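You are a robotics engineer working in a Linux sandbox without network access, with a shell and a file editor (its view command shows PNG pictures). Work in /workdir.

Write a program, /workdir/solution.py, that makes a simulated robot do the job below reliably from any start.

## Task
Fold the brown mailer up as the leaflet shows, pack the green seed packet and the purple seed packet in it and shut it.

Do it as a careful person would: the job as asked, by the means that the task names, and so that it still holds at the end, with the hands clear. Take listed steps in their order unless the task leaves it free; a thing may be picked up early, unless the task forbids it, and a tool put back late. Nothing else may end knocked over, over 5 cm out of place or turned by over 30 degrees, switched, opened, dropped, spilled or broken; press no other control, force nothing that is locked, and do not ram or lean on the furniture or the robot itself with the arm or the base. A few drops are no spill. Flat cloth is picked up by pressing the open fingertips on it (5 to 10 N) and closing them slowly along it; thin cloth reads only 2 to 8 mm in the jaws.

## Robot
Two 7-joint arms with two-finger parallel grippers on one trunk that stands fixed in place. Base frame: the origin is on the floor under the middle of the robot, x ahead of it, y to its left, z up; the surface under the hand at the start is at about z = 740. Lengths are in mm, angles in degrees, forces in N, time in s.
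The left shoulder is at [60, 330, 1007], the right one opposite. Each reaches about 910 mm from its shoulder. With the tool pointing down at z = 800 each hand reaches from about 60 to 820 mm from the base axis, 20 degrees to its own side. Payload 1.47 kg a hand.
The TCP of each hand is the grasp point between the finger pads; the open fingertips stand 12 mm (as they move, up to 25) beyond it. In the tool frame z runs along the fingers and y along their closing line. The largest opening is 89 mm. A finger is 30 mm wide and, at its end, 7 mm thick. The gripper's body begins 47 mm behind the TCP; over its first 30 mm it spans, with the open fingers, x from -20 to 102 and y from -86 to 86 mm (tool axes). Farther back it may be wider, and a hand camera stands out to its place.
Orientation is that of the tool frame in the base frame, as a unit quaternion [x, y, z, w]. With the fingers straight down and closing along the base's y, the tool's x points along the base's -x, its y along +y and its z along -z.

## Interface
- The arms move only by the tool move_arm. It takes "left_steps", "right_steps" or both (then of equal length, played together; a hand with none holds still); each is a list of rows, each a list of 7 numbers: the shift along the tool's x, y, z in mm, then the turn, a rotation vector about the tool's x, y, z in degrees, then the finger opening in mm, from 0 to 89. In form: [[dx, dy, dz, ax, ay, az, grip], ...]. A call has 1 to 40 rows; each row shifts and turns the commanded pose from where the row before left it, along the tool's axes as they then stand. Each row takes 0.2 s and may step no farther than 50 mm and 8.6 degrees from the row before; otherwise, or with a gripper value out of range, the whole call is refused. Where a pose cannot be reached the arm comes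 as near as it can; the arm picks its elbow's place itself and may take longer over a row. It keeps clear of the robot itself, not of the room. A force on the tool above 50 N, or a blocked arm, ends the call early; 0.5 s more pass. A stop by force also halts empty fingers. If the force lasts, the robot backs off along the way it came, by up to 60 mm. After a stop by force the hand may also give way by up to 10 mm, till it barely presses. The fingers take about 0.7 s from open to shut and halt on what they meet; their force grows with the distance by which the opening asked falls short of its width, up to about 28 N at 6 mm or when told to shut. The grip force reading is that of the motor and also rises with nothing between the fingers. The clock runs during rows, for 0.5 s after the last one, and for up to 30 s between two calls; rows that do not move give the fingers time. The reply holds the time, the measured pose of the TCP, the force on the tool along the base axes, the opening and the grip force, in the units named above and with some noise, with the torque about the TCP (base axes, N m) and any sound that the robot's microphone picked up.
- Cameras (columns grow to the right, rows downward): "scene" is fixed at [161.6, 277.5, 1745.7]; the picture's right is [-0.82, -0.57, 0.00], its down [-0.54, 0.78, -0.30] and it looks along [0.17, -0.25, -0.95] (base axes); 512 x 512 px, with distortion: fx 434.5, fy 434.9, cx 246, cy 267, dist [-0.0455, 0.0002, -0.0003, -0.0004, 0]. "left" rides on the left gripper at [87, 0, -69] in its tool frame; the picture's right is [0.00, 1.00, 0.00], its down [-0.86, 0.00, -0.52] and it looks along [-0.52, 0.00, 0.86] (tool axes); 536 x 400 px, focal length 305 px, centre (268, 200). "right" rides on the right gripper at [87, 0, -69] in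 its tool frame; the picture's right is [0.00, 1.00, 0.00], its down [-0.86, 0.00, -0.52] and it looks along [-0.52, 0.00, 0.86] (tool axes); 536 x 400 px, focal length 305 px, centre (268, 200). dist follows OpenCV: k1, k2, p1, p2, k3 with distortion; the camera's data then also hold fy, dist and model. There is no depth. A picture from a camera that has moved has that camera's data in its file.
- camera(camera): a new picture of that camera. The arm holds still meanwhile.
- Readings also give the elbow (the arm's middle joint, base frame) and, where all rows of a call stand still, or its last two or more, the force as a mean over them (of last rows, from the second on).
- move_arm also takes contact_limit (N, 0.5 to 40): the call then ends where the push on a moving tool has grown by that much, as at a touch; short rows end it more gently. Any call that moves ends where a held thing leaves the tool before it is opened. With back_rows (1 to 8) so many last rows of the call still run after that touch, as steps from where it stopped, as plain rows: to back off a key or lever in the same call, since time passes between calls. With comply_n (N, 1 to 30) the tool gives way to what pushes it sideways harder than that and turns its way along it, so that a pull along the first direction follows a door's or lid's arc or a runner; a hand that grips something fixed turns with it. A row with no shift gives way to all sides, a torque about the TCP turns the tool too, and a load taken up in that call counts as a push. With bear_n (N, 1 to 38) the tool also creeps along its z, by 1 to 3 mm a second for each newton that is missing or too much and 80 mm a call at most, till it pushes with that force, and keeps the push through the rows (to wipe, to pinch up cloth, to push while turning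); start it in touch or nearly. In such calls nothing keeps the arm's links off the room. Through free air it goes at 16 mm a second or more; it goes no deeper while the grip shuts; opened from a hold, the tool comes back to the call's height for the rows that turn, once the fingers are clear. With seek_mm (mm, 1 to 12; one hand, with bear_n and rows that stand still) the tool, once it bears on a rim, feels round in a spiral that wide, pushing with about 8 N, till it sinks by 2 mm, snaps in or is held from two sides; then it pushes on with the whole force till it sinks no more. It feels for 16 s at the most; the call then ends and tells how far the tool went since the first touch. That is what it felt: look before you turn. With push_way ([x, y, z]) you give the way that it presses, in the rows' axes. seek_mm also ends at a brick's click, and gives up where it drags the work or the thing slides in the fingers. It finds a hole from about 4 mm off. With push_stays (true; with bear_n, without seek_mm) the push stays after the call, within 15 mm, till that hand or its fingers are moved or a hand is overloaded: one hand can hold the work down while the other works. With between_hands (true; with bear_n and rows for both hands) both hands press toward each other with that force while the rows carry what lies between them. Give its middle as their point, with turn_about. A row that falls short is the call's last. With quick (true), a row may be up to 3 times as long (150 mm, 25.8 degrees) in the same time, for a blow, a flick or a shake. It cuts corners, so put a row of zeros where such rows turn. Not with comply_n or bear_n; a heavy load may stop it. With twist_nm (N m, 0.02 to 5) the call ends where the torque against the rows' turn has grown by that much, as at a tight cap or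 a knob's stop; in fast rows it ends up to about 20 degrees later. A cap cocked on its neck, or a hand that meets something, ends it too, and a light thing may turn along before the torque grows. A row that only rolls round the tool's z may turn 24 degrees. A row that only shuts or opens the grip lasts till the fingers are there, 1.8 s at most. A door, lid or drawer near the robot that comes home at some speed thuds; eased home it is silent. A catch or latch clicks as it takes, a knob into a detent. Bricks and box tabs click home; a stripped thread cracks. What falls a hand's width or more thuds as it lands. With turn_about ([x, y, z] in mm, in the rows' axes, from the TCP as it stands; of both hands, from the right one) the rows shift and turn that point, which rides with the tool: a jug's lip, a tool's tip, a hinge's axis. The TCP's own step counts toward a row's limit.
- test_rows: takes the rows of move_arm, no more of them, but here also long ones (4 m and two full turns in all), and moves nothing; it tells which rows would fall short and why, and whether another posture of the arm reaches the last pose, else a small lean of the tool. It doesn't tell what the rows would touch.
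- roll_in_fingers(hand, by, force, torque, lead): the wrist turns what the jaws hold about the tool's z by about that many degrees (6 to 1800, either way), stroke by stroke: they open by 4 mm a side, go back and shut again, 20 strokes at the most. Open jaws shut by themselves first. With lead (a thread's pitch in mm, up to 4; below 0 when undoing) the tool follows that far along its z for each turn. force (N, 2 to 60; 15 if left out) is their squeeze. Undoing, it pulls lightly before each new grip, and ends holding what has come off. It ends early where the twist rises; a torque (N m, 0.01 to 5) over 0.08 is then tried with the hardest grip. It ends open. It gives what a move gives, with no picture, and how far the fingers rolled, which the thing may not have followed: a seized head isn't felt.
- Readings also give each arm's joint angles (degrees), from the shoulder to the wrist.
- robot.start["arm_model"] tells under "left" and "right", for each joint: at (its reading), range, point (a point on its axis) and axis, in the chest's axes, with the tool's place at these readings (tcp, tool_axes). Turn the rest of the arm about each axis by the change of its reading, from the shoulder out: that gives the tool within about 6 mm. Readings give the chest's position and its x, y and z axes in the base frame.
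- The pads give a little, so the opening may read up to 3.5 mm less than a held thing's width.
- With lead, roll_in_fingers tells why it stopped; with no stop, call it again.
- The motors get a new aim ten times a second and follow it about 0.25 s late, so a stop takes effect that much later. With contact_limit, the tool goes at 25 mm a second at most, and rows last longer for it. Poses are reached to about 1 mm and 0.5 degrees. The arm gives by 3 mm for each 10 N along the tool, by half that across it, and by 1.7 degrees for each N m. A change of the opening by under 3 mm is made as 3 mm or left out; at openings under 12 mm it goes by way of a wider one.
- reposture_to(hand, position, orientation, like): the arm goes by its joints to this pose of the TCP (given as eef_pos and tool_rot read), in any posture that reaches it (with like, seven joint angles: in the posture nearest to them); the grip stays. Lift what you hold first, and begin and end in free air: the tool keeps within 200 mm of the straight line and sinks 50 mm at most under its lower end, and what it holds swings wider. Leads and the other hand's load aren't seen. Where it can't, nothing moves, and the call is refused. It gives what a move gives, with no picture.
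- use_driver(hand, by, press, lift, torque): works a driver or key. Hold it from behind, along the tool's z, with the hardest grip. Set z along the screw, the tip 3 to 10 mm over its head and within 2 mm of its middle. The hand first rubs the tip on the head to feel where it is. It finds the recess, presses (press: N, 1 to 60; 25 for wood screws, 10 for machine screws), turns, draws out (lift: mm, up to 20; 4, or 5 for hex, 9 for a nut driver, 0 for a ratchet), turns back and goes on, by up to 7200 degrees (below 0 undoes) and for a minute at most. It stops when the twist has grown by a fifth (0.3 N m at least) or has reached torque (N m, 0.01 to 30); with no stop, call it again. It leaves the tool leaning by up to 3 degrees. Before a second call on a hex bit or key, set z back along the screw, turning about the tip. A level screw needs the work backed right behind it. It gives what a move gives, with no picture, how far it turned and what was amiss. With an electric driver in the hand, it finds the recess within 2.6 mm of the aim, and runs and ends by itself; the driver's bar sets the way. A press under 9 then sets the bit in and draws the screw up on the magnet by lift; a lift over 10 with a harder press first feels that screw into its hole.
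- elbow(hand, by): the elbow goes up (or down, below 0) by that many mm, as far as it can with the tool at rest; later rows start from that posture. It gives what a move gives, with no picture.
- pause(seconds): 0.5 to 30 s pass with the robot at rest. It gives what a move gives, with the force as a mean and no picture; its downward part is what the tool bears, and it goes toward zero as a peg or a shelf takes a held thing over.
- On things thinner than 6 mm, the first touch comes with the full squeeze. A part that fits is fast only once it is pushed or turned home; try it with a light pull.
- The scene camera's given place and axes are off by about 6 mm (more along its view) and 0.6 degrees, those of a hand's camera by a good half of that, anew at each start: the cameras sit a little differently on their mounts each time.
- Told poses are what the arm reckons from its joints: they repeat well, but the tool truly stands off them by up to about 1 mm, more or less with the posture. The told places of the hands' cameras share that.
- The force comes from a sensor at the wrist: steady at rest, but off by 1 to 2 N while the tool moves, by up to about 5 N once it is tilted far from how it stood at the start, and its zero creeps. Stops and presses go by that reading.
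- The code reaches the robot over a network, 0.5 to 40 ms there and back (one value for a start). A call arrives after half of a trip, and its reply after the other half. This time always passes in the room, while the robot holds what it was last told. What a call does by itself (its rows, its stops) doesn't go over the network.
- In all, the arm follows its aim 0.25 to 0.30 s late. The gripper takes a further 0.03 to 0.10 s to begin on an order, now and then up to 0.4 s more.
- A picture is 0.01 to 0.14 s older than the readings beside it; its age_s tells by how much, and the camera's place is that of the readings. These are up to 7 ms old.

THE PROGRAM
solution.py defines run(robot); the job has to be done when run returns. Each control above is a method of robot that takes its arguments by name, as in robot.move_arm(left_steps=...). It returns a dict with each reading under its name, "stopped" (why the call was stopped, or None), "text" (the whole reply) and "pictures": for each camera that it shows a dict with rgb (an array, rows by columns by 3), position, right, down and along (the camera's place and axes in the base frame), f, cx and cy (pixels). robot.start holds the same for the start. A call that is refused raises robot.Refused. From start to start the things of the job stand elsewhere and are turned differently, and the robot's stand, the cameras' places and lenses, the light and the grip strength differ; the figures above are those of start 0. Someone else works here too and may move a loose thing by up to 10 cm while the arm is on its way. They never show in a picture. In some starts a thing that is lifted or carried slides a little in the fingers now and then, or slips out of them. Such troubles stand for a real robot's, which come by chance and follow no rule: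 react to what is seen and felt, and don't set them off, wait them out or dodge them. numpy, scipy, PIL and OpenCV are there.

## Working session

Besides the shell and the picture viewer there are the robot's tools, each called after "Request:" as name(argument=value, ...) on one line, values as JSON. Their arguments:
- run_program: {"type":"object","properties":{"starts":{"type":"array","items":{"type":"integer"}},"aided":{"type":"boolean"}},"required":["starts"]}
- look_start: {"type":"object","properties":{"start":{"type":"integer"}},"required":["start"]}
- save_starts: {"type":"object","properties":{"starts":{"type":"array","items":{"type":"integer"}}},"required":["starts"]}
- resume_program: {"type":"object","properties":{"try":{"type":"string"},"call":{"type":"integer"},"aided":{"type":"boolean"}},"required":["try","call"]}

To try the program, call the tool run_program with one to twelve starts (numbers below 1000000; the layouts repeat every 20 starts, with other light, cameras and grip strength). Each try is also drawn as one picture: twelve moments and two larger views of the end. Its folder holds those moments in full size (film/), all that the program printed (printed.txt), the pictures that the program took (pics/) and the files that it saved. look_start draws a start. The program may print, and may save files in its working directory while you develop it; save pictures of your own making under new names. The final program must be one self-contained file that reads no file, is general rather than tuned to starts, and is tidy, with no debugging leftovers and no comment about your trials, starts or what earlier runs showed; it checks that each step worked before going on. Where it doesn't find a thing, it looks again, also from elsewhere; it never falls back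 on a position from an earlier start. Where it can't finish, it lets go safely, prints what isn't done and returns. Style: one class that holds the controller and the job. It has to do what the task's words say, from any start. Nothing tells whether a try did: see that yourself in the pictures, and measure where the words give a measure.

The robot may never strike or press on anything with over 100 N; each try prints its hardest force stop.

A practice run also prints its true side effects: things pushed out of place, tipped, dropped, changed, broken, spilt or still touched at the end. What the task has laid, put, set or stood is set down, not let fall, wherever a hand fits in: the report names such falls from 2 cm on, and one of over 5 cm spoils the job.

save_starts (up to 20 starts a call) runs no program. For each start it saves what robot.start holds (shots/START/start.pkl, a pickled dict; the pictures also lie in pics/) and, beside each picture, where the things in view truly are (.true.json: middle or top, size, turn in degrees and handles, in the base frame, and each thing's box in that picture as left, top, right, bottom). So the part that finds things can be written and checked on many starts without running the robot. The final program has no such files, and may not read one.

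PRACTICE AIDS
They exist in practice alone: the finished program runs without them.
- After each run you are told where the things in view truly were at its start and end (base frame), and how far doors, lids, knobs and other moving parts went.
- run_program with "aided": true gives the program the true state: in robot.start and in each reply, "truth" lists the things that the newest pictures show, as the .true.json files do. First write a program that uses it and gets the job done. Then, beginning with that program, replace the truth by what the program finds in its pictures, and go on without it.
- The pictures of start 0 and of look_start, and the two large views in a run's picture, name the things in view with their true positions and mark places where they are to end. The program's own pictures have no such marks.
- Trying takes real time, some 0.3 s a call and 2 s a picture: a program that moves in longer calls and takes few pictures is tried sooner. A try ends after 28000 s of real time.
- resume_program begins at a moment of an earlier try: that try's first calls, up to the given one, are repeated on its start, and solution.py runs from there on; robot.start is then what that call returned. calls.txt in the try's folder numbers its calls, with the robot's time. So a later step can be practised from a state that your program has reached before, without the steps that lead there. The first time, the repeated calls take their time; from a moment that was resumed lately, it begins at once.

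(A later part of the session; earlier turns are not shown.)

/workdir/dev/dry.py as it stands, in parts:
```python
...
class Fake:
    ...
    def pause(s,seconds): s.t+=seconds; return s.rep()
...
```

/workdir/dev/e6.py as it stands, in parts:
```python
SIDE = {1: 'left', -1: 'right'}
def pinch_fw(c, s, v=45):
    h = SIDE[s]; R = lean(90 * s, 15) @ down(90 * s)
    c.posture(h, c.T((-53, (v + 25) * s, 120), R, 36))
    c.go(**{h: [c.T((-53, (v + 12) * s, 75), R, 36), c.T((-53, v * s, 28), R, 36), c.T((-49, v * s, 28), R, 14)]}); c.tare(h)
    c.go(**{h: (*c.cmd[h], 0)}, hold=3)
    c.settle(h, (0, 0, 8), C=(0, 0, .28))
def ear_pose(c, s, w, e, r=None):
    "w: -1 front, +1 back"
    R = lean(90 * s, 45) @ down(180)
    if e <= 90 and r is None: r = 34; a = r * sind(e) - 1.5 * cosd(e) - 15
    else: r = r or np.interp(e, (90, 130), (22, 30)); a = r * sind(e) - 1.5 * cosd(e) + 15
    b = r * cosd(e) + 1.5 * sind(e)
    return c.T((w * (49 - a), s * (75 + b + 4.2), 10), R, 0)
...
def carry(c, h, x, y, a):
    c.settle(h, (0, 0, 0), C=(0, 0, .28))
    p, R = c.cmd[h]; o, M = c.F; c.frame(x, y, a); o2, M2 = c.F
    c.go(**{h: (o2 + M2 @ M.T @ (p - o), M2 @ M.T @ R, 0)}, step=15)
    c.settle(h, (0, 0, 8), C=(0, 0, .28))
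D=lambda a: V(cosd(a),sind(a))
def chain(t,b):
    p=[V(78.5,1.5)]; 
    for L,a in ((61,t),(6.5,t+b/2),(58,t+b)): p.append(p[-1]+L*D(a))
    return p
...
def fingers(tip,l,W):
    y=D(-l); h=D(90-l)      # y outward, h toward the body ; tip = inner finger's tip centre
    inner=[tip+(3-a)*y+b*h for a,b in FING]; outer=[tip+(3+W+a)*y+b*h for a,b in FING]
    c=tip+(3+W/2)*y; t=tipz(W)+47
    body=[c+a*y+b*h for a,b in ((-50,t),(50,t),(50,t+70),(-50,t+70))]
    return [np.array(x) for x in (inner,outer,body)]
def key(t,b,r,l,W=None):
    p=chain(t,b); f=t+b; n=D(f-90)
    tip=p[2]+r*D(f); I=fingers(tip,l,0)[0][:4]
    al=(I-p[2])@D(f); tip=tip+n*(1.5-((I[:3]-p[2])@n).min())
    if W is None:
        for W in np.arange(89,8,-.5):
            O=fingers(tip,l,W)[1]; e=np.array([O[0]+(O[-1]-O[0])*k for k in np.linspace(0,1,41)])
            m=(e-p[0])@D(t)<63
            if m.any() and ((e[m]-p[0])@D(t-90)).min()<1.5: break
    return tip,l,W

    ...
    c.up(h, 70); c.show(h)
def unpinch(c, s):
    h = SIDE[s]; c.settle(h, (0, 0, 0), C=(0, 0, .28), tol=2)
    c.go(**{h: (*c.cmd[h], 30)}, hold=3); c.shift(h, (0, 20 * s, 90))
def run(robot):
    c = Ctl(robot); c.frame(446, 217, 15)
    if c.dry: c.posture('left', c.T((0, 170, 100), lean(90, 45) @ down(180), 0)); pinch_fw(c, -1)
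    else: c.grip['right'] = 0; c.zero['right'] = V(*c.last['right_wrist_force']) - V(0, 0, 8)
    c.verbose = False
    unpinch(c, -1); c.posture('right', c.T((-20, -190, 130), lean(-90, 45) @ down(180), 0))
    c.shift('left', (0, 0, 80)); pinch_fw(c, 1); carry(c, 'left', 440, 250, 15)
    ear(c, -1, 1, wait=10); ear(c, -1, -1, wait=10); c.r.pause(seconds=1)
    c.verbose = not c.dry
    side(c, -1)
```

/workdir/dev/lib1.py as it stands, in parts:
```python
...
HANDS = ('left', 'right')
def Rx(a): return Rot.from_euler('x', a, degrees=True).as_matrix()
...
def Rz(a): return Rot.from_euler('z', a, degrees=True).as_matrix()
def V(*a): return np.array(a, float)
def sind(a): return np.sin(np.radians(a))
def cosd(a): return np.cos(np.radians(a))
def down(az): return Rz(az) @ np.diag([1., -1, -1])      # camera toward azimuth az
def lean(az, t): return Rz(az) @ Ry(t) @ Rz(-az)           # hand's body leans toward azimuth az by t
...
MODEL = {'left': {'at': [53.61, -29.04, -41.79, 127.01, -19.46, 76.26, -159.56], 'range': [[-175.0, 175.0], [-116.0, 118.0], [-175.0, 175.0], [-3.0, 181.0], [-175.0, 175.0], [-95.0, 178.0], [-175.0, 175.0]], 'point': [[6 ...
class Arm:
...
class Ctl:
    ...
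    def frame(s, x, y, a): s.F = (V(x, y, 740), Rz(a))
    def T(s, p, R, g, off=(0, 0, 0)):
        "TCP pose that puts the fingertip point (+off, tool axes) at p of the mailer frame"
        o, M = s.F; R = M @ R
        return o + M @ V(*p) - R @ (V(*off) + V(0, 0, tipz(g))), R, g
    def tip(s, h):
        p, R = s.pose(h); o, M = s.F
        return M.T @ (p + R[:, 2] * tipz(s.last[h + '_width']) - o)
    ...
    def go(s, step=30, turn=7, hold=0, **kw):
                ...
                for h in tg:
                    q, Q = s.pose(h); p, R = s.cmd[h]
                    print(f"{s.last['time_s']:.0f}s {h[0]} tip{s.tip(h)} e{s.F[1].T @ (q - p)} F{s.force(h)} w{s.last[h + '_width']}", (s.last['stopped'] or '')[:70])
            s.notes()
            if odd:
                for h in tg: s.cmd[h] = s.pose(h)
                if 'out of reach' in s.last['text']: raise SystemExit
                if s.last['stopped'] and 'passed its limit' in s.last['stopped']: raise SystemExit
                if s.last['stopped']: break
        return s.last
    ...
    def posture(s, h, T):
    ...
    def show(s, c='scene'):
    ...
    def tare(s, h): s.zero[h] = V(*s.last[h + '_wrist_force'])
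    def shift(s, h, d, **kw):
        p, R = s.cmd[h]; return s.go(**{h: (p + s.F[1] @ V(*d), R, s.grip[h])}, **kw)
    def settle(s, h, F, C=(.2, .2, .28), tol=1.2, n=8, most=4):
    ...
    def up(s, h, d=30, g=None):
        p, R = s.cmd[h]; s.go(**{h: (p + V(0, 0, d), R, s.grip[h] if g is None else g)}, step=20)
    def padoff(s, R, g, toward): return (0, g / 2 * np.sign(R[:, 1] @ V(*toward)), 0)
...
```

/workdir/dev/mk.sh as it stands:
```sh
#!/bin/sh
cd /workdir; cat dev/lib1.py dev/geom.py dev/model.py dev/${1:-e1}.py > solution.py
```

Request:
resume_program(try="024_start7", call=143, aided=true)

```text
start 7: the program ran to its end; ended at 362 s after 74 calls; force stops 0; side effects: seed box front is still touched; seed box right side is still touched; seed box right inner is still touched; picture: runs/028_start7/film.png
truly, at the start (base frame, mm): brown mailer middle [341.0, 143.0, 741.0], turned -88.0 degrees; seed packet middle [246.0, -74.0, 749.0], turned -6.0 degrees; brown mailer inside top [345.0, 143.0, 743.0], turned -88.0 degrees; seed packet middle [463.0, -40.0, 749.0], turned -101.0 degrees; drive brush middle [436.0, -173.0, 769.0], turned -90.0 degrees; brown mailer left back ear middle [416.0, 242.0, 741.0], turned to 0.0 degrees (shut 90.0, open 0.0); brown mailer left lid wing middle [495.0, 238.0, 741.0], turned to 0.0 degrees (shut 90.0, open 0.0); brown mailer left wall top middle [336.0, 286.0, 741.0], turned to -0.0 degrees (shut 90.0, open 0.0); brown mailer left inner wall middle [335.0, 319.0, 741.0], turned to -0.0 degrees (shut 90.0, open 0.0); brown mailer left outer wall middle [337.0, 252.0, 741.0], turned to -0.0 degrees (shut 90.0, open 0.0); short brush middle [420.0, -241.0, 769.0], turned -90.0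 degrees; divider middle [395.0, 511.0, 789.0], turned 0.0 degrees; roller rest middle [420.0, -206.0, 747.0], turned -90.0 degrees; brown mailer back wall middle [421.0, 146.0, 741.0], turned to -0.0 degrees (shut 90.0, open 0.0); brown mailer lid middle [499.0, 149.0, 741.0], turned to -0.0 degrees (shut 90.0, open 0.0); brown mailer right inner wall middle [348.0, -33.0, 741.0], turned to -0.0 degrees (shut 90.0, open 0.0)
truly, at the end (base frame, mm): brown mailer middle [442.0, 251.0, 741.0], turned -75.0 degrees; seed packet middle [246.0, -74.0, 749.0], turned -6.0 degrees; brown mailer inside top [446.0, 252.0, 743.0], turned -75.0 degrees; seed packet middle [463.0, -40.0, 749.0], turned -101.0 degrees; brown mailer right wall top middle [462.0, 180.0, 804.0], turned to 59.1 degrees (shut 90.0, open 0.0); brown mailer right inner wall middle [454.0, 208.0, 819.0], turned to 4.4 degrees (shut 90.0, open 0.0); brown mailer right outer wall middle [463.0, 176.0, 772.0], turned to 90.7 degrees (shut 90.0, open 0.0); brown mailer right front ear middle [434.0, 175.0, 771.0], turned to 100.3 degrees (shut 90.0, open 0.0); brown mailer left front ear middle [392.0, 322.0, 771.0], turned to 71.8 degrees (shut 90.0, open 0.0); brown mailer front wall middle [395.0, 238.0, 772.0], turned to 89.7 degrees (shut 90.0, open 0.0); brown mailer right back ear middle [494.0, 189.0, 774.0], turned to 92.1 degrees (shut 90.0, open 0.0); brown mailer left back ear middle [454.0, 336.0, 774.0], turned to 80.1 degrees (shut 90.0, open 0.0); brown mailer left outer wall middle [413.0, 356.0, 742.0], turned to 0.8 degrees (shut 90.0, open 0.0); brown mailer right lid wing middle [533.0, 184.0, 848.0], turned to 0.5 degrees (shut 90.0, open 0.0); brown mailer back wall middle [495.0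, 266.0, 772.0], turned to 78.5 degrees (shut 90.0, open 0.0); brown mailer left wall top middle [404.0, 389.0, 742.0], turned to 0.1 degrees (shut 90.0, open 0.0)
truly, parts that move: brown mailer left back ear turns from 90 (shut) to 0 (open) degrees: 0 at the start, 0 to 80.2 on the way, 80.1 at the end; brown mailer left lid wing turns from 90 (shut) to 0 (open) degrees: 0 at the start, 0 to 0.1 on the way, 0.1 at the end; brown mailer left wall top turns from 90 (shut) to 0 (open) degrees: -0 at the start, -0 to 0.1 on the way, 0.1 at the end; brown mailer left inner wall turns from 90 (shut) to 0 (open) degrees: -0 at the start, -0 to 0.1 on the way, 0.1 at the end; brown mailer left outer wall turns from 90 (shut) to 0 (open) degrees: -0 at the start, -0 to 9.6 on the way, 0.8 at the end; brown mailer back wall turns from 90 (shut) to 0 (open) degrees: -0 at the start, -0 to 87.5 on the way, 78.5 at the end; brown mailer lid turns from 90 (shut) to 0 (open) degrees: -0 at the start, -0 to 0.5 on the way, 0.4 at the end; brown mailer right inner wall turns from 90 (shut) to 0 (open) degrees: -0 at the start, -0 to 9.3 on the way, 4.4 at the end
 0.1] [-1.1  0.3  4.5] [-2.9  0.4  8.6]
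   T BW=88 FW=90 LBE=80 LFE=72 RBE=90 RFE=-34 at=(441.0, 250.0, 742.0, 15.0, 0)
   T BW=84 RBE=139 at=(441.0, 250.0, 741.0, 15.0, 0)
   T BW=79 RBE=155 at=(442.0, 250.0, 741.0, 15.0, 0)
   T BW=78
   T RBE=92
   T RFE=90
   T RFE=148 at=(442.0, 250.0, 742.0, 15.0, 0)
   T RFE=167 at=(441.0, 250.0, 742.0, 15.0, 0)
   T RFE=166 at=(441.0, 250.0, 741.0, 14.0, 0)
   T RFE=99 at=(442.0, 250.0, 741.0, 15.0, 0)
343s r tip[ -12.7 -231.9   18.2] e[-0.7  0.2  1.2] F[0.1 0.2 0.3] w14.1 
344s l tip[-49.   50.5  33.1] e[0.1 0.4 0.7] F[-0.  -0.5  0.6] w2.7 
   T LOW=10 at=(440.0, 251.0, 755.0, 15.0, 10)
345s r tip[ -12.5 -193.9   18.4] e[-0.6  0.1  1.4] F[-0.  -0.5 -0.4] w14.1 
   T RIW=1 ROW=2 RWT=1
347s l tip[-48.4  45.4  27.8] e[0.6 0.4 2.8] F[-1.3  2.2  8.6] w2.7 
347s r tip[ -12.9 -184.    36.2] e[-0.9  0.   1.4] F[ 0.4 -0.6 -0.8] w13.7 
settle l 3 tip [-48.   45.3  27.7] [-1.3  2.2  8.6] [-2.7  2.7 13. ] [-3.   2.6 13.2] [-4.2  2.7 16.3]
   T LOW=1 RIW=8 ROW=24 RWT=9 at=(441.0, 250.0, 742.0, 15.0, 0)
350s r tip[ -12.6 -159.2   59.2] e[-0.6  0.1  1.6] F[-0.3 -0.6 -1.1] w13.7 
(25, 50) holder [-3.8  2.7 16.1]
   T RIW=6 ROW=43 RWT=7
352s r tip[ -12.4 -128.2   73.3] e[-0.5  0.7  1.8] F[-0.2 -0.9 -0.2] w13.7 
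(40, 65) holder [-3.7  2.9 15.2]
   T RIW=5 ROW=64 RWT=5
353s r tip[ -12.8 -109.6   68.8] e[-0.8  0.1  2.1] F[-0.3 -0.8  0. ] w33.4 
(52, 80) holder [-3.5  2.5 15. ]
   T RIW=4 ROW=80 RWT=4
354s r tip[-12.5 -98.2  59.4] e[-0.4 -0.4  2.1] F[-0.7 -1.6  1. ] w51.7 
(62, 92) holder [-3.1  2.7 14.9]
   T ROW=91 RWT=7 at=(442.0, 250.0, 741.0, 15.0, 0)
356s r tip[-11.2 -80.1  62.9] e[ 0.8 -1.6  4.3] F[-0.8 -3.2  3.9] w42.9 
(72, 98) holder [-1.7  2.1 14. ]
   T RBE=93 RFE=109 RIW=8 RWT=18 at=(442.0, 251.0, 741.0, 16.0, 0)
357s r tip[-11.2 -65.2  56.8] e[0.6 0.2 5.1] F[-0.4 -1.5  4.5] w49.8 
(84, 103) holder [-2.   2.1 14. ]
   T RIW=9 RWT=41 at=(442.0, 251.0, 741.0, 15.0, 0)
358s r tip[-11.1 -61.9  48. ] e[ 0.9 -2.   4.7] F[-0.8 -3.7  5.8] w48.3 
(90, 115) holder [-1.8  1.9 13.8]
   T RBE=92 RFE=104 RIW=8 RWT=61
360s r tip[-10.7 -64.7  43.7] e[ 1.2 -4.2  6. ] F[-1.2 -1.5  3.7] w42.9 stopped in row 3 (right hand): the held thing left the tool; the comma
(90, 130) holder [0.5 1.8 0.4]
   T RFE=99 RIW=6 RWT=60
362s r tip[ -8.9 -67.   43.4] e[ 2.9 -6.1 10.2] F[-0.8 -4.6  5.2] w36.5 
   > right hand out of reach, approached as far as the arm can: row 2 (row 2: joint 7 at its end (1 is at the shoulder); short by 4.0 mm and 3.0 degrees)
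```

```bash
cd /workdir; cat > dev/bik.py <<'E'
def rotvec(ax, q):
    K = np.zeros(ax.shape[:-1] + (3, 3)); K[..., 0, 1], K[..., 0, 2], K[..., 1, 2] = -ax[..., 2], ax[..., 1], -ax[..., 0]; K -= np.swapaxes(K, -1, -2)
    return np.eye(3) + sind(q)[..., None, None] * K + (1 - cosd(q))[..., None, None] * (K @ K)
def bfk(a, q):
    n = len(q); R, t = np.tile(np.eye(3), (n, 1, 1)), np.zeros((n, 3)); P, A = [], []
    for j in range(7):
        M = rotvec(a.ax[j], q[:, j] - a.at[j]); P.append(R @ a.pt[j] + t); A.append(R @ a.ax[j])
        t = P[-1] - (R @ M) @ a.pt[j]; R = R @ M
    return R @ a.tcp + t, R @ a.R0, np.stack(P, 1), np.stack(A, 1)
def bik(a, p, R, q=None, n=25):
    if q is None:
        w = p - R[:, :, 2] * 250; az = np.degrees(np.arctan2(w[:, 1] - a.pt[0][1], w[:, 0] - a.pt[0][0]))
        q = np.zeros((len(p), 7)); q[:, 0] = az * a.ax[0][2]; q[:, 3] = 110; q[:, 5] = 70
        _, X, _, A = bfk(a, q); x0, x1 = X[:, :, 0], R[:, :, 0]
        q[:, 6] = np.degrees(np.arctan2((np.cross(x0, x1) * A[:, 6]).sum(1), (x0 * x1).sum(1)))
    q = q.copy(); J6 = [0, 1, 3, 4, 5, 6]
    for it in range(n):
        x, X, P, A = bfk(a, q)
        e = np.c_[(p - x) / 300, Rot.from_matrix(R @ np.swapaxes(X, 1, 2)).as_rotvec()]
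        J = np.concatenate([np.cross(A, x[:, None] - P) / 300, A], 2)[:, J6]
        d = np.degrees(np.linalg.solve(J @ np.swapaxes(J, 1, 2) + 1e-3 * np.eye(6), J @ e[..., None])[..., 0])
        q[:, J6] += d * np.minimum(1, 20 / (np.abs(d).max(1) + 1e-9))[:, None]
        q[:, :6] = np.clip(q[:, :6], a.lim[:6, 0], a.lim[:6, 1])
    return q, np.linalg.norm(e, axis=1) * 300, P
E
cat > dev/map1.py <<'E'
for n in ('lib1','geom','model','bik','e6'): exec(open(f'/workdir/dev/{n}.py').read())
import time
arm={h:Arm(MODEL[h],V(0,0,1007)) for h in HANDS}
class C(Ctl):
    def __init__(s): s.F=(np.zeros(3),np.eye(3))
c=C()
def sidepath(s,u=-12):
    def pose(tip, l, W):
        R = lean(90 * s, l) @ down(180)
        return c.T((u, tip[0] * s, tip[1]), R, float(W), c.padoff(R, W + 6, (0, -s, 0)))
    return [pose((225,24),45,14)]+[pose(*key(*k)) for k in K[::2]]
def earpath(s): return [ear_pose(c,s,w,e) for w in (1,-1) for e in (0,90,165)]
def scan(h,path,X):
    M=np.array([Rz(a) for a in X[:,2]]); o=np.c_[X[:,:2],np.full(len(X),740.)]; q=None; Q=[];E=[];W=[]
    for p,R,g in path:
        q,e,P=bik(arm[h],o+M@p,M@R,q,25 if q is None else 10); Q.append(q);E.append(e);W.append(np.linalg.norm((o+M@(p-R[:,2]*150))[:,:2]-arm[h].pt[0][:2],axis=1))
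    return np.array(Q),np.array(E),np.array(W)
if __name__=='__main__':
  for s,nm,path in ((-1,'side',sidepath(-1)),(-1,'ear',earpath(-1))):
    for x in (350,450):
        print(nm,SIDE[s],'x',x,' a=',*[f'{a:9d}' for a in range(-60,61,15)])
        for y in (-200,-100,0,100,200):
            X=np.array([(x,y,a) for a in range(-60,61,15)],float); Q,E,W=scan(SIDE[s],path,X)
            j=Q[:,:,6]; j=j-360*np.round((j.max(0)+j.min(0))/720); m=175-np.abs(j).max(0)
            print(f'   y {y:5d}       ',*[f'{"  X" if e>2 else int(mm):>4}/{int(w):<4}' for e,mm,w in zip(E.max(0),m,W.min(0))])
E
time python3 dev/map1.py
```

```text
side right x 350  a=       -60       -45       -30       -15         0        15        30        45        60
   y  -200           X/22      X/101     X/174   -34/235   -17/279    -1/302    13/320    27/338    41/353 
   y  -100           X/66      X/32      X/124   -52/208   -35/278   -18/328    -2/354    12/372    26/390 
   y     0           X/164     X/91      X/105   -65/186   -48/278   -31/353   -15/404     0/428    15/446 
   y   100         110/263    99/189     X/163   -73/206   -57/287   -40/379   -24/454    -8/497     6/516 
   y   200         117/363   104/288    78/249   -77/265   -63/328   -47/413   -30/504   -15/567     X/594 
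side right x 450  a=       -60       -45       -30       -15         0        15        30        45        60
   y  -200           X/84    -65/172   -47/260   -30/331   -14/378     1/400    16/418    30/436     X/451 
   y  -100           X/98      X/130   -62/214   -44/305   -28/378   -12/424     3/445    18/463     X/480 
   y     0          98/179     X/156   -72/203   -56/286   -39/378   -23/450    -7/490     7/509     X/527 
   y   100         106/273    76/227   -79/238   -65/299   -48/385   -32/476   -16/540     0/569     X/587 
   y   200         112/370    95/314    75/304   -67/343   -55/416   -39/504   -23/590    -7/638     X/657 
ear right x 350  a=       -60       -45       -30       -15         0        15        30        45        60
   y  -200           X/86      X/77      X/122    60/184    58/248    57/310    57/356    59/395    62/428 
   y  -100           X/130     X/133     X/128    60/166    56/224    54/288    53/351    53/405    55/445 
   y     0          95/194    75/205    67/195    59/203    53/243    49/300    47/363    47/427    47/482 
   y   100         103/281    87/274     X/282    58/274    49/296    44/342    40/400    39/464    38/527 
   y   200         114/374   100/358    84/371    55/359    42/369    36/404    32/457    29/518     X/582 
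ear right x 450  a=       -60       -45       -30       -15         0        15        30        45        60
   y  -200          67/167    61/176    55/219    52/277    50/341    49/404    50/456    52/495    56/528 
   y  -100           X/224    65/207    57/222    51/266    48/324    46/388    45/451    46/503    47/541 
   y     0          87/267     X/273    58/266    50/290    44/337    41/397    40/460    39/523     X/572 
   y   100         100/335    83/345    59/335    46/343    39/377    35/429    32/490    29/554     X/617 
   y   200         114/416    75/415     X/417    39/414    31/437    27/481    23/537     X/600     X/664 
real	0m0.934s
user	0m0.979s
sys	0m0.066s
```

```bash
cd /workdir; grep -n pause runs/028_start7/calls.txt | tail -3; python3 - <<'E'
src=open('dev/e6.py').read()
pre=src[:src.index('def key(')]
un=src[src.index('def unpinch'):src.index('def run(')]
open('dev/e7.py','w').write(pre+un+'''
def key(t, b, r, l, W=None):
    p = chain(t, b); f = t + b; n = D(f - 90); tip = p[2] + r * D(f)
    I = np.vstack([x[:3] for x in fingers(tip, l, 0)[:2 if W == 0 else 1]])
    tip = tip + n * (1.5 - ((I - p[2]) @ n).min())
    if W is None: W = (80.5 - tip[0]) / cosd(l) - 3
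    return tip, l, W
KA = [(25,15,40),(45,15,40),(65,15,40),(85,15,38),(90,35,38),(90,60,38),(90,85,38),(90,100,38)]
KB = [(55,45,35,0,60),(70,60,35,0,60),(85,75,35,0,66),(90,92,35,0,66),(90,108,36,0,60),(90,120,38,0,44),(90,132,40,0),(90,145,40,0),(90,158,40,0),(90,170,40,0)]
def side(c, s, u=-16):
    h, o = SIDE[s], SIDE[-s]
    def pose(tip, l, W):
        R = lean(90 * s, l) @ down(180)
        return c.T((u, tip[0] * s, tip[1]), R, float(W), c.padoff(R, W + 6, (0, -s, 0)))
    c.go(**{h: [pose((220, 100), 45, 0), pose((220, 26), 45, 0)]}); c.tare(h)
    p, R = c.cmd[o]; O, M = c.F; piv = O + M @ V(0, -78.5 * s, 0)
    def tilt(a):
        A = M @ Rx(a * s) @ M.T
        return piv + A @ (p - piv) + V(0, 0, 2 * (a > 0)), A @ R, 0
    c.go(**{o: tilt(10)}, turn=3)
    c.go(**{h: pose((187, 26), 45, 0)}, step=10)
    c.go(**{o: tilt(0), h: pose(*key(*KA[0], 45, 0))}, turn=3); c.settle(o, (0, 0, 12), C=(0, 0, .28)); c.show(h)
    for k in (KA[1:4], KA[4:6], KA[6:]):
        c.go(**{h: [pose(*key(*x, 45, 0)) for x in k]}, step=10); c.show(h)
    c.r.pause(seconds=5)
    c.go(**{h: [pose(*key(*x, 45, 0)) for x in KA[-2:3:-1]] + [pose((130, 95), 45, 0), pose((170, 130), 45, 0)]}, step=15); c.show(h)
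    c.posture(h, pose((160, 160), 0, 60))
    c.go(**{h: pose((145, 88), 0, 60)}); c.tare(h)
    for k in KB:
        c.go(**{h: pose(*key(*k))}, step=8, turn=4); print(k[:2]); c.show(h)
    c.go(**{h: (*c.cmd[h], 0)}, hold=4); c.show(h)
    c.go(**{h: (*c.cmd[h], 25)}, hold=3); c.show(h)
    c.up(h, 70); c.show(h)
def run(robot):
    c = Ctl(robot); c.frame(441.5, 250, 15)
    if c.dry: c.posture('right', c.T((0, -170, 100), lean(-90, 45) @ down(180), 0)); pinch_fw(c, 1)
    else: c.grip['left'] = 0; c.zero['left'] = V(*c.last['left_wrist_force']) - V(0, 0, 8)
    side(c, -1)
''')
s=open('dev/lib1.py').read()
s=s.replace("if s.last['stopped']: break","if s.last['stopped'] and 'held thing left' in s.last['stopped']: return s.go(step, turn, hold, **{h: w[-1] for h, w in tg.items()}, **kw)\n                if s.last['stopped']: break")
open('dev/lib1.py','w').write(s)
E
python3 dev/dry.py e7 | grep -v '^('| tail -30; sh dev/mk.sh e7
```

```text
175:175 313.5 s pause
186:186 335.5 s pause
190:190 340.6 s pause
```

Request:
resume_program(try="028_start7", call=190, aided=true)

```text
start 7: the program ran to its end; ended at 388 s after 44 calls; force stops 0; side effects: seed box front is still touched; picture: runs/029_start7/film.png
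truly, at the start (base frame, mm): brown mailer middle [341.0, 143.0, 741.0], turned -88.0 degrees; seed packet middle [246.0, -74.0, 749.0], turned -6.0 degrees; brown mailer inside top [345.0, 143.0, 743.0], turned -88.0 degrees; seed packet middle [463.0, -40.0, 749.0], turned -101.0 degrees; drive brush middle [436.0, -173.0, 769.0], turned -90.0 degrees; brown mailer left back ear middle [416.0, 242.0, 741.0], turned to 0.0 degrees (shut 90.0, open 0.0); brown mailer left lid wing middle [495.0, 238.0, 741.0], turned to 0.0 degrees (shut 90.0, open 0.0); brown mailer left wall top middle [336.0, 286.0, 741.0], turned to -0.0 degrees (shut 90.0, open 0.0); brown mailer left inner wall middle [335.0, 319.0, 741.0], turned to -0.0 degrees (shut 90.0, open 0.0); brown mailer left outer wall middle [337.0, 252.0, 741.0], turned to -0.0 degrees (shut 90.0, open 0.0); short brush middle [420.0, -241.0, 769.0], turned -90.0 degrees; divider middle [395.0, 511.0, 789.0], turned 0.0 degrees; roller rest middle [420.0, -206.0, 747.0], turned -90.0 degrees; brown mailer back wall middle [421.0, 146.0, 741.0], turned to -0.0 degrees (shut 90.0, open 0.0); brown mailer lid middle [499.0, 149.0, 741.0], turned to -0.0 degrees (shut 90.0, open 0.0); brown mailer right inner wall middle [348.0, -33.0, 741.0], turned to -0.0 degrees (shut 90.0, open 0.0)
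truly, at the end (base frame, mm): brown mailer middle [441.0, 250.0, 741.0], turned -75.0 degrees; seed packet middle [246.0, -74.0, 749.0], turned -6.0 degrees; brown mailer inside top [445.0, 251.0, 743.0], turned -75.0 degrees; seed packet middle [463.0, -40.0, 749.0], turned -101.0 degrees; brown mailer left front ear middle [392.0, 321.0, 771.0], turned to 71.8 degrees (shut 90.0, open 0.0); brown mailer front wall middle [394.0, 237.0, 772.0], turned to 89.5 degrees (shut 90.0, open 0.0); brown mailer right wall top middle [461.0, 178.0, 804.0], turned to 70.6 degrees (shut 90.0, open 0.0); brown mailer right lid wing middle [529.0, 181.0, 848.0], turned to 0.4 degrees (shut 90.0, open 0.0); brown mailer right inner wall middle [460.0, 181.0, 775.0], turned to 108.4 degrees (shut 90.0, open 0.0); brown mailer left back ear middle [453.0, 335.0, 774.0], turned to 80.0 degrees (shut 90.0, open 0.0); brown mailer right outer wall middle [462.0, 175.0, 772.0], turned to 89.8 degrees (shut 90.0, open 0.0); brown mailer right front ear middle [434.0, 170.0, 771.0], turned to 89.5 degrees (shut 90.0, open 0.0); brown mailer left outer wall middle [413.0, 355.0, 742.0], turned to 0.8 degrees (shut 90.0, open 0.0); brown mailer right back ear middle [492.0, 186.0, 774.0], turned to 89.6 degrees (shut 90.0, open 0.0); brown mailer lid middle [505.0, 268.0, 849.0], turned to 0.4 degrees (shut 90.0, open 0.0); brown mailer left wall top middle [404.0, 388.0, 742.0], turned to 0.0 degrees (shut 90.0, open 0.0)
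truly, parts that move: brown mailer left back ear turns from 90 (shut) to 0 (open) degrees: 0 at the start, 0 to 80.2 on the way, 80 at the end; brown mailer left lid wing turns from 90 (shut) to 0 (open) degrees: 0 at the start, 0 to 0.1 on the way, 0.1 at the end; brown mailer left wall top turns from 90 (shut) to 0 (open) degrees: -0 at the start, -0 to 0.1 on the way, 0 at the end; brown mailer left inner wall turns from 90 (shut) to 0 (open) degrees: -0 at the start, -0 to -0 on the way, 0 at the end; brown mailer left outer wall turns from 90 (shut) to 0 (open) degrees: -0 at the start, -0 to 9.5 on the way, 0.8 at the end; brown mailer back wall turns from 90 (shut) to 0 (open) degrees: -0 at the start, -0 to 87.5 on the way, 80.6 at the end; brown mailer lid turns from 90 (shut) to 0 (open) degrees: -0 at the start, -0 to 0.5 on the way, 0.4 at the end; brown mailer right inner wall turns from 90 (shut) to 0 (open) degrees: -0 at the start, -0 to 110.3 on the way, 108.4 at the end
[ -16.3 -188.9   23.8] e[-0.3  0.2 -0.1] F[-0.5 -0.3  0. ] w0.0 
346s l tip[-50.1  46.4  27.8] e[-1.3  0.7  0.2] F[-1.2  2.4 10.3] w2.7 
346s r tip[ -16.1 -179.4   45.9] e[-0.1 -0.2  0.1] F[-0.  -0.4 -0.8] w0.0 
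settle l 2 tip [-50.1  46.3  27.8] [-1.2  2.4 10.3] [-0.9  1.9  9.9] [-1.4  1.8 13.2]
   T BW=78 FW=90 LBE=80 LFE=72 LOW=1 RBE=92 RFE=99 RIW=8 ROW=25 RWT=9 at=(441.0, 251.0, 742.0, 15.0, 0)
351s r tip[-16.7 -81.8 104.3] e[-0.7  0.4 -0.3] F[-0.2 -0.6  0.2] w0.0 
   T RIW=5 ROW=86 RWT=6
353s r tip[-15.6 -47.5  88.6] e[ 0.3 -1.1  0.3] F[ 0.2 -2.3  1.1] w0.0 
   T RFE=100 RIW=13 ROW=91 RWT=41
354s r tip[-15.4 -36.7  69.3] e[ 0.6 -0.1  2.3] F[-0.  -2.   4.5] w0.0 
   T RIW=27 RWT=66 at=(441.0, 251.0, 741.0, 15.0, 0)
363s r tip[ -16.7 -172.9  126.9] e[-0.6 -0.7 -1. ] F[-0.3 -0.1  0.3] w0.0 
   T BW=80 RFE=99 RIW=13 RWT=37 at=(441.0, 251.0, 742.0, 15.0, 0)
371s r tip[ -16.4 -178.4   88.3] e[-0.4 -0.3  0.2] F[0.4 0.3 0.4] w60.4 
372s r tip[ -16.1 -150.7   94.7] e[-0.1 -0.   0.9] F[-0.1 -0.6 -0.1] w60.0 
(55, 45)
   T RBE=91 ROW=52 at=(441.0, 250.0, 741.0, 15.0, 0)
374s r tip[ -16.3 -111.5   94.6] e[-0.3  0.2  0.1] F[-0.1 -0.7 -0.2] w60.0 
(70, 60)
   T RIW=14 ROW=71 RWT=44 at=(441.0, 250.0, 742.0, 15.0, 0)
375s r tip[-16.4 -84.5  82.8] e[-0.4 -0.2  0.7] F[-0.4 -0.6  0. ] w66.1 
(85, 75)
   T RIW=17 ROW=86 RWT=53
376s r tip[-16.  -74.8  68.3] e[-0.  -0.   0.8] F[-0.6 -0.6  1. ] w66.5 
(90, 92)
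   T RBE=92 RIW=22 ROW=91 RWT=66 at=(441.0, 250.0, 741.0, 15.0, 0)
377s r tip[-15.7 -71.6  58.3] e[ 0.2 -0.4  0.7] F[-0.  -0.8  1.6] w60.4 
(90, 108)
   T RBE=90 RIW=26 ROW=89 RWT=78 at=(441.0, 250.0, 742.0, 15.0, 0)
378s r tip[-16.3 -63.2  50.4] e[-0.3  0.1  1.1] F[-0.2 -0.8  2.2] w43.7 
(90, 120)
   T RBE=94 RIW=32 RWT=83 at=(441.0, 250.0, 741.0, 15.0, 0)
379s r tip[-16.4 -61.9  41.8] e[-0.4 -0.1  0.8] F[-0.5 -0.6  1.9] w36.9 
(90, 132)
   T RBE=93 RIW=46
380s r tip[-16.3 -64.7  34.5] e[-0.5  0.2  0.6] F[0.1 0.5 1.8] w31.2 
(90, 145)
   T RBE=94 RFE=98 RIW=61 ROW=90 RWT=82
382s r tip[-16.  -68.5  29.3] e[ 0.1 -0.1  1.1] F[-0.3  0.3  2. ] w24.3 
(90, 158)
   T RBE=91 RFE=94 RIW=74 ROW=89
383s r tip[-16.  -71.6  26.6] e[0.  0.5 2.2] F[0.4 0.6 3.1] w17.5 
(90, 170)
   T RBE=90 RFE=91 RIW=86
384s r tip[-15.7 -74.7  26.3] e[ 0.4 -2.5  1.7] F[-2.3 -4.8  5.9] w9.5 
   T BW=81 RFE=90 RIW=110 ROW=90 RWT=70
386s r tip[-15.7 -74.8  26.4] e[ 0.2 -2.7  1.8] F[-0.4 -0.4 -0.4] w25.5 
   T RIW=108
388s r tip[-16.4 -72.5  94.7] e[-0.4 -0.3  0.1] F[-0.4 -0.5 -0.6] w25.1 
   T RWT=71
```

```bash
cd /workdir; ls runs/029_start7/pics | tail -8; grep -i -n "click\|sound\|heard" runs/029_start7/*.txt | head; python3 - <<'E'
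import cv2,glob,numpy as np
f=sorted(glob.glob('runs/029_start7/pics/*.png'))[-6:]
ims=[cv2.imread(x) for x in f]
cv2.imwrite('pics/a.png',np.vstack([np.hstack(ims[:3]),np.hstack(ims[3:])]))
E
```

```text
261_right.json
261_right.png
263_right.json
263_right.png
265_right.json
265_right.png
267_right.json
267_right.png
```

View /workdir/pics/a.png

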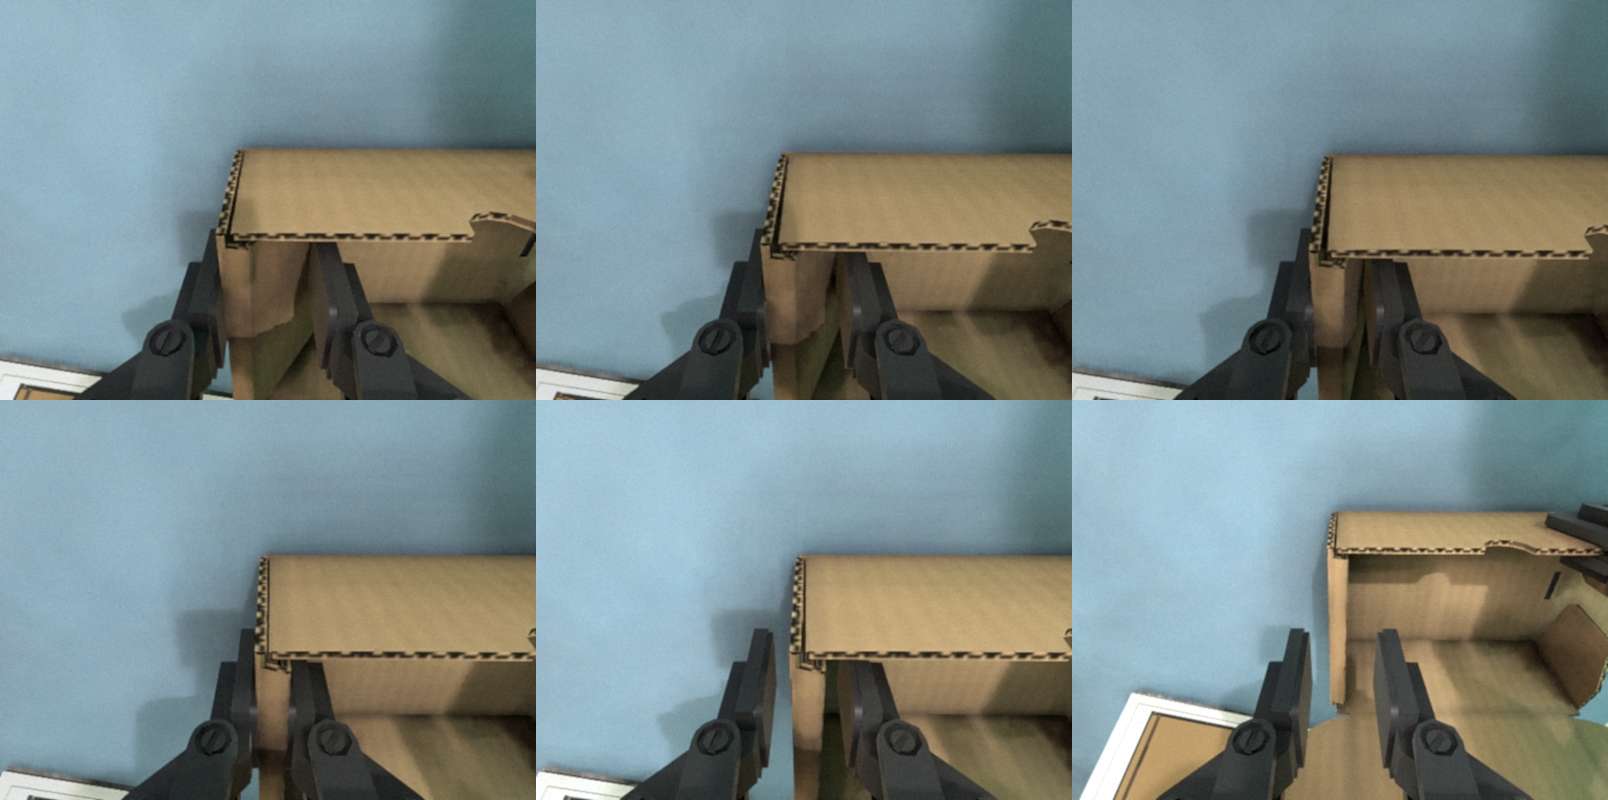

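View /workdir/runs/029_start7/film.png

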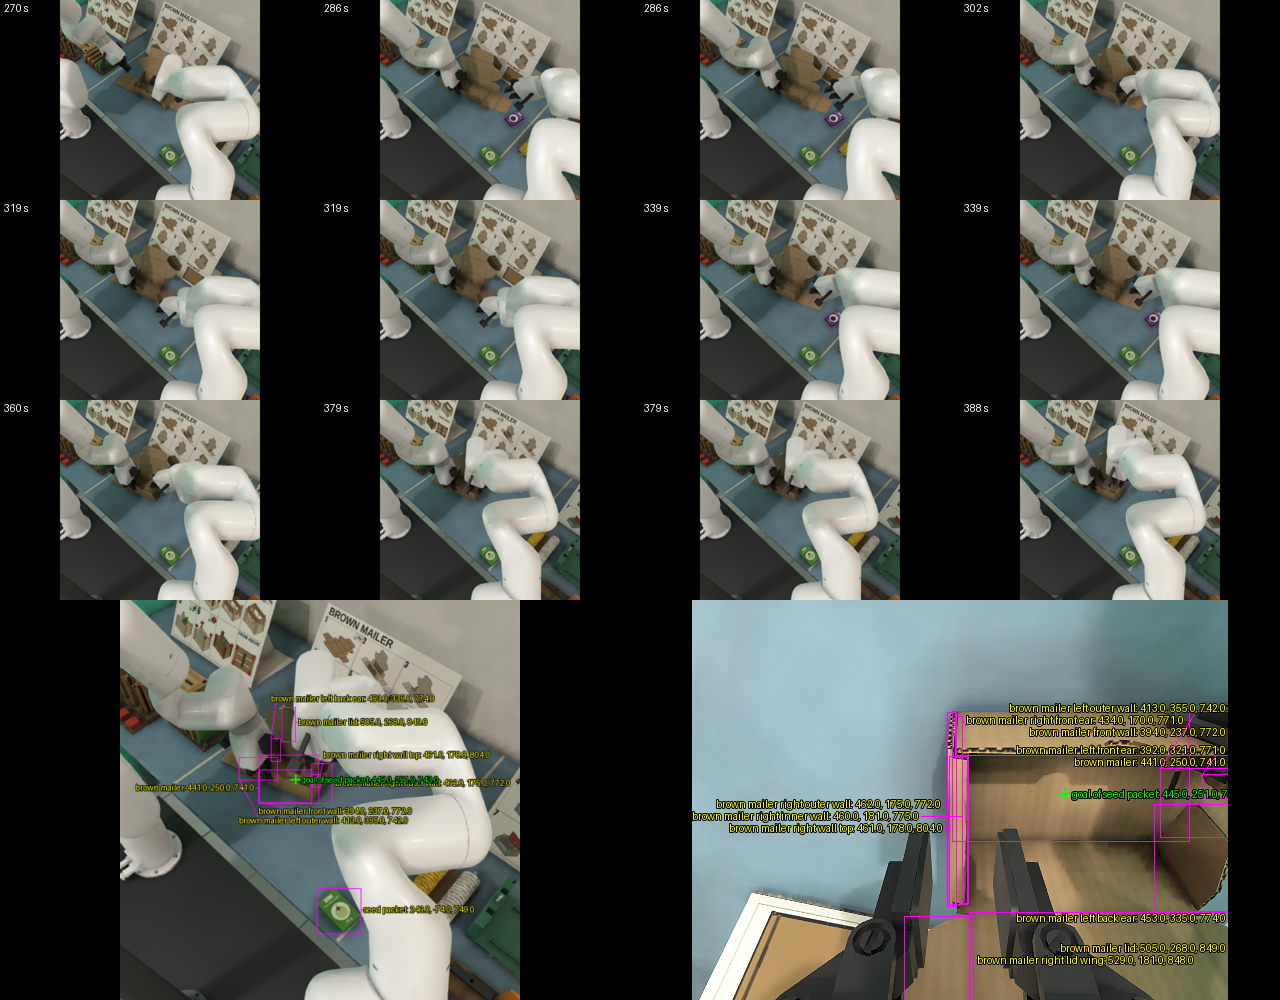

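```bash
cd /workdir; tail -3 runs/029_start7/calls.txt; python3 - <<'E'
src=open('dev/e7.py').read()
src=src[:src.index('def run(')]+'''def seat(c, s):
    h = SIDE[s]; R = down(180)
    c.go(**{h: c.T((-10, 73 * s, 85), R, 0)}, hold=3); c.tare(h)
    c.go(**{h: c.T((-10, 73 * s, 67), R, 0)}, step=8)
    for N in (4, 10, 20):
        c.settle(h, (0, 0, N), C=(0, 0, .3)); print(c.last['text'][-200:] if N == 20 else ''); c.show(h)
    c.up(h, 60); c.show(h)
def run(robot):
    c = Ctl(robot); c.frame(441.5, 250, 15)
    print(list(robot.start))
    c.grip['left'] = 0; c.zero['left'] = V(*c.last['left_wrist_force']) - V(0, 0, 12)
    seat(c, -1)
'''
open('dev/e7.py','w').write(src)
E
sh dev/mk.sh e7
```

```text
232 386.5 s camera
233 387.9 s move_arm
234 387.9 s camera
```

Request:
resume_program(try="029_start7", call=233, aided=true)

```text
start 7: the program ran to its end; ended at 401 s after 19 calls; force stops 0; side effects: seed box front is still touched; picture: runs/030_start7/film.png
truly, at the start (base frame, mm): brown mailer middle [341.0, 143.0, 741.0], turned -88.0 degrees; seed packet middle [246.0, -74.0, 749.0], turned -6.0 degrees; brown mailer inside top [345.0, 143.0, 743.0], turned -88.0 degrees; seed packet middle [463.0, -40.0, 749.0], turned -101.0 degrees; drive brush middle [436.0, -173.0, 769.0], turned -90.0 degrees; brown mailer left back ear middle [416.0, 242.0, 741.0], turned to 0.0 degrees (shut 90.0, open 0.0); brown mailer left lid wing middle [495.0, 238.0, 741.0], turned to 0.0 degrees (shut 90.0, open 0.0); brown mailer left wall top middle [336.0, 286.0, 741.0], turned to -0.0 degrees (shut 90.0, open 0.0); brown mailer left inner wall middle [335.0, 319.0, 741.0], turned to -0.0 degrees (shut 90.0, open 0.0); brown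 mailer left outer wall middle [337.0, 252.0, 741.0], turned to -0.0 degrees (shut 90.0, open 0.0); short brush middle [420.0, -241.0, 769.0], turned -90.0 degrees; divider middle [395.0, 511.0, 789.0], turned 0.0 degrees; roller rest middle [420.0, -206.0, 747.0], turned -90.0 degrees; brown mailer back wall middle [421.0, 146.0, 741.0], turned to -0.0 degrees (shut 90.0, open 0.0); brown mailer lid middle [499.0, 149.0, 741.0], turned to -0.0 degrees (shut 90.0, open 0.0); brown mailer right inner wall middle [348.0, -33.0, 741.0], turned to -0.0 degrees (shut 90.0, open 0.0)
truly, at the end (base frame, mm): brown mailer middle [441.0, 250.0, 742.0], turned -75.0 degrees; seed packet middle [246.0, -74.0, 749.0], turned -6.0 degrees; brown mailer inside top [445.0, 251.0, 743.0], turned -75.0 degrees; seed packet middle [463.0, -40.0, 749.0], turned -101.0 degrees; brown mailer left front ear middle [392.0, 322.0, 771.0], turned to 71.8 degrees (shut 90.0, open 0.0); brown mailer front wall middle [394.0, 237.0, 772.0], turned to 89.6 degrees (shut 90.0, open 0.0); brown mailer right lid wing middle [514.0, 178.0, 850.0], turned to 0.4 degrees (shut 90.0, open 0.0); brown mailer right wall top middle [461.0, 178.0, 803.0], turned to 84.6 degrees (shut 90.0, open 0.0); brown mailer left back ear middle [448.0, 334.0, 771.0], turned to 80.0 degrees (shut 90.0, open 0.0); brown mailer left outer wall middle [413.0, 356.0, 742.0], turned to 0.8 degrees (shut 90.0, open 0.0); brown mailer lid middle [491.0, 264.0, 850.0], turned to 0.2 degrees (shut 90.0, open 0.0); brown mailer right inner wall middle [460.0, 181.0, 774.0], turned to 94.7 degrees (shut 90.0, open 0.0); brown mailer right outer wall middle [462.0, 174.0, 772.0], turned to 89.6 degrees (shut 90.0, open 0.0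); brown mailer right front ear middle [434.0, 171.0, 771.0], turned to 89.7 degrees (shut 90.0, open 0.0); brown mailer tuck flap middle [493.0, 264.0, 924.0], turned to 0.2 degrees (shut 90.0, open 0.0); brown mailer right back ear middle [488.0, 185.0, 771.0], turned to 89.4 degrees (shut 90.0, open 0.0)
truly, parts that move: brown mailer left back ear turns from 90 (shut) to 0 (open) degrees: 0 at the start, 0 to 80.1 on the way, 80 at the end; brown mailer left lid wing turns from 90 (shut) to 0 (open) degrees: 0 at the start, 0 to 0.1 on the way, 0.1 at the end; brown mailer left wall top turns from 90 (shut) to 0 (open) degrees: -0 at the start, -0 to 0.1 on the way, 0 at the end; brown mailer left inner wall turns from 90 (shut) to 0 (open) degrees: -0 at the start, -0 to -0 on the way, 0 at the end; brown mailer left outer wall turns from 90 (shut) to 0 (open) degrees: -0 at the start, -0 to 9.5 on the way, 0.8 at the end; brown mailer back wall turns from 90 (shut) to 0 (open) degrees: -0 at the start, -0 to 82.1 on the way, 82.1 at the end; brown mailer lid turns from 90 (shut) to 0 (open) degrees: -0 at the start, -0 to 0.4 on the way, 0.2 at the end; brown mailer right inner wall turns from 90 (shut) to 0 (open) degrees: -0 at the start, -0 to 110.3 on the way, 94.7 at the end
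['stopped', 'text', 'time_s', 'left_eef_pos', 'left_tool_rot', 'left_wrist_force', 'left_wrist_torque', 'left_width', 'left_finger_force', 'left_joint angles', 'left_elbow', 'right_eef_pos', 'right_tool_rot', 'right_wrist_force', 'right_wrist_torque', 'right_width', 'right_finger_force', 'right_joint angles', 'right_elbow', "right joints allow a turn about the tool's z of", 'chest position', 'chest axes', 'truth', 'pictures', 'arm_model']
389s r tip[ -9.5 -72.6  85.1] e[0.5 0.3 0.1] F[-0.2  0.1  0.4] w0.0 
390s r tip[ -9.8 -72.7  67. ] e[ 0.1  0.2 -0. ] F[ 0.2  0.1 -0.2] w0.0 
settle r 3 tip [-10.  -72.7  65.8] [ 0.2  0.1 -0.2] [0.2 0.1 0.3] [0.3 0.2 1.5] [-0.5 -0.3  3.2]

   T BW=81 FW=90 LBE=80 LFE=72 LOW=1 RBE=90 RFE=90 RIW=106 ROW=90 RWT=73 at=(441.0, 250.0, 741.0, 15.0, 0)
settle r 4 tip [ -9.7 -71.9  65.1] [-1.3 -1.   5. ] [-2.5 -2.   7.7] [-2.5 -1.8  7.8] [-3.1 -2.7  9.3]

   T FW=89 RBE=91 RIW=101 RWT=78
   > heard: click
settle r 5 tip [ -9.2 -71.   64.2] [-6.9 -4.6 16.8] [-7.6 -5.2 18.2] [-6.  -4.3 17.7] [-6.6 -4.8 18.9]
13.0, -154.0, 1191.1]
right joints allow a turn about the tool's z of: [340.0, -50.0]
chest position: [-0.3, -0.3, 1007.1]
chest axes: [[1.0, 0.0, 0.0004], [0.0, 1.0, 0.0003], [-0.0004, -0.0003, 1.0]]
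   T BW=82 RFE=91 RIW=95 RWT=84 at=(442.0, 250.0, 741.0, 15.0, 0)
401s r tip[ -9.9 -73.1 111.8] e[ 0.  -0.2  0.1] F[0.3 0.  0.1] w0.0 
   T FW=90 RBE=89 RFE=90 RWT=85 at=(441.0, 250.0, 742.0, 15.0, 0)
```

```bash
cd /workdir; python3 - <<'E'
src=open('dev/e7.py').read()
src=src[:src.index('def seat(')]+'''def seat(c, s):
    h = SIDE[s]; R = down(180)
    c.go(**{h: c.T((-10, 74 * s, 80), R, 0)}, hold=3); c.tare(h)
    c.go(**{h: c.T((-10, 74 * s, 65), R, 0)}, step=8)
    c.settle(h, (0, 0, 22), C=(0, 0, .3), tol=2); print([k for k in c.last if 'left' not in k and 'right' not in k])
    c.up(h, 60); c.show(h)
def run(robot):
    c = Ctl(robot); c.frame(441.5, 250, 15)
    if c.dry: c.posture('right', c.T((0, -70, 120), down(180), 0)); pinch_fw(c, 1)
    c.grip['left'] = 0; c.zero['left'] = V(*c.last['left_wrist_force']) - V(0, 0, 12); c.verbose = False
    c.shift('right', (-20, -60, 60))
    unpinch(c, 1); c.shift('left', (0, 30, 60)); pinch_fw(c, -1, 40); carry(c, 'right', 430, 115, 15)
    c.posture('left', c.T((-16, 200, 150), lean(90, 45) @ down(180), 0))
    side(c, 1); seat(c, 1); c.show('right')
'''
open('dev/e7.py','w').write(src)
E
python3 dev/dry.py e7 | grep -v '^('| tail -30; sh dev/mk.sh e7; tail -2 runs/030_start7/calls.txt
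```

```text
['stopped', 'text', 'time_s']
251 400.8 s move_arm
252 400.8 s camera
```

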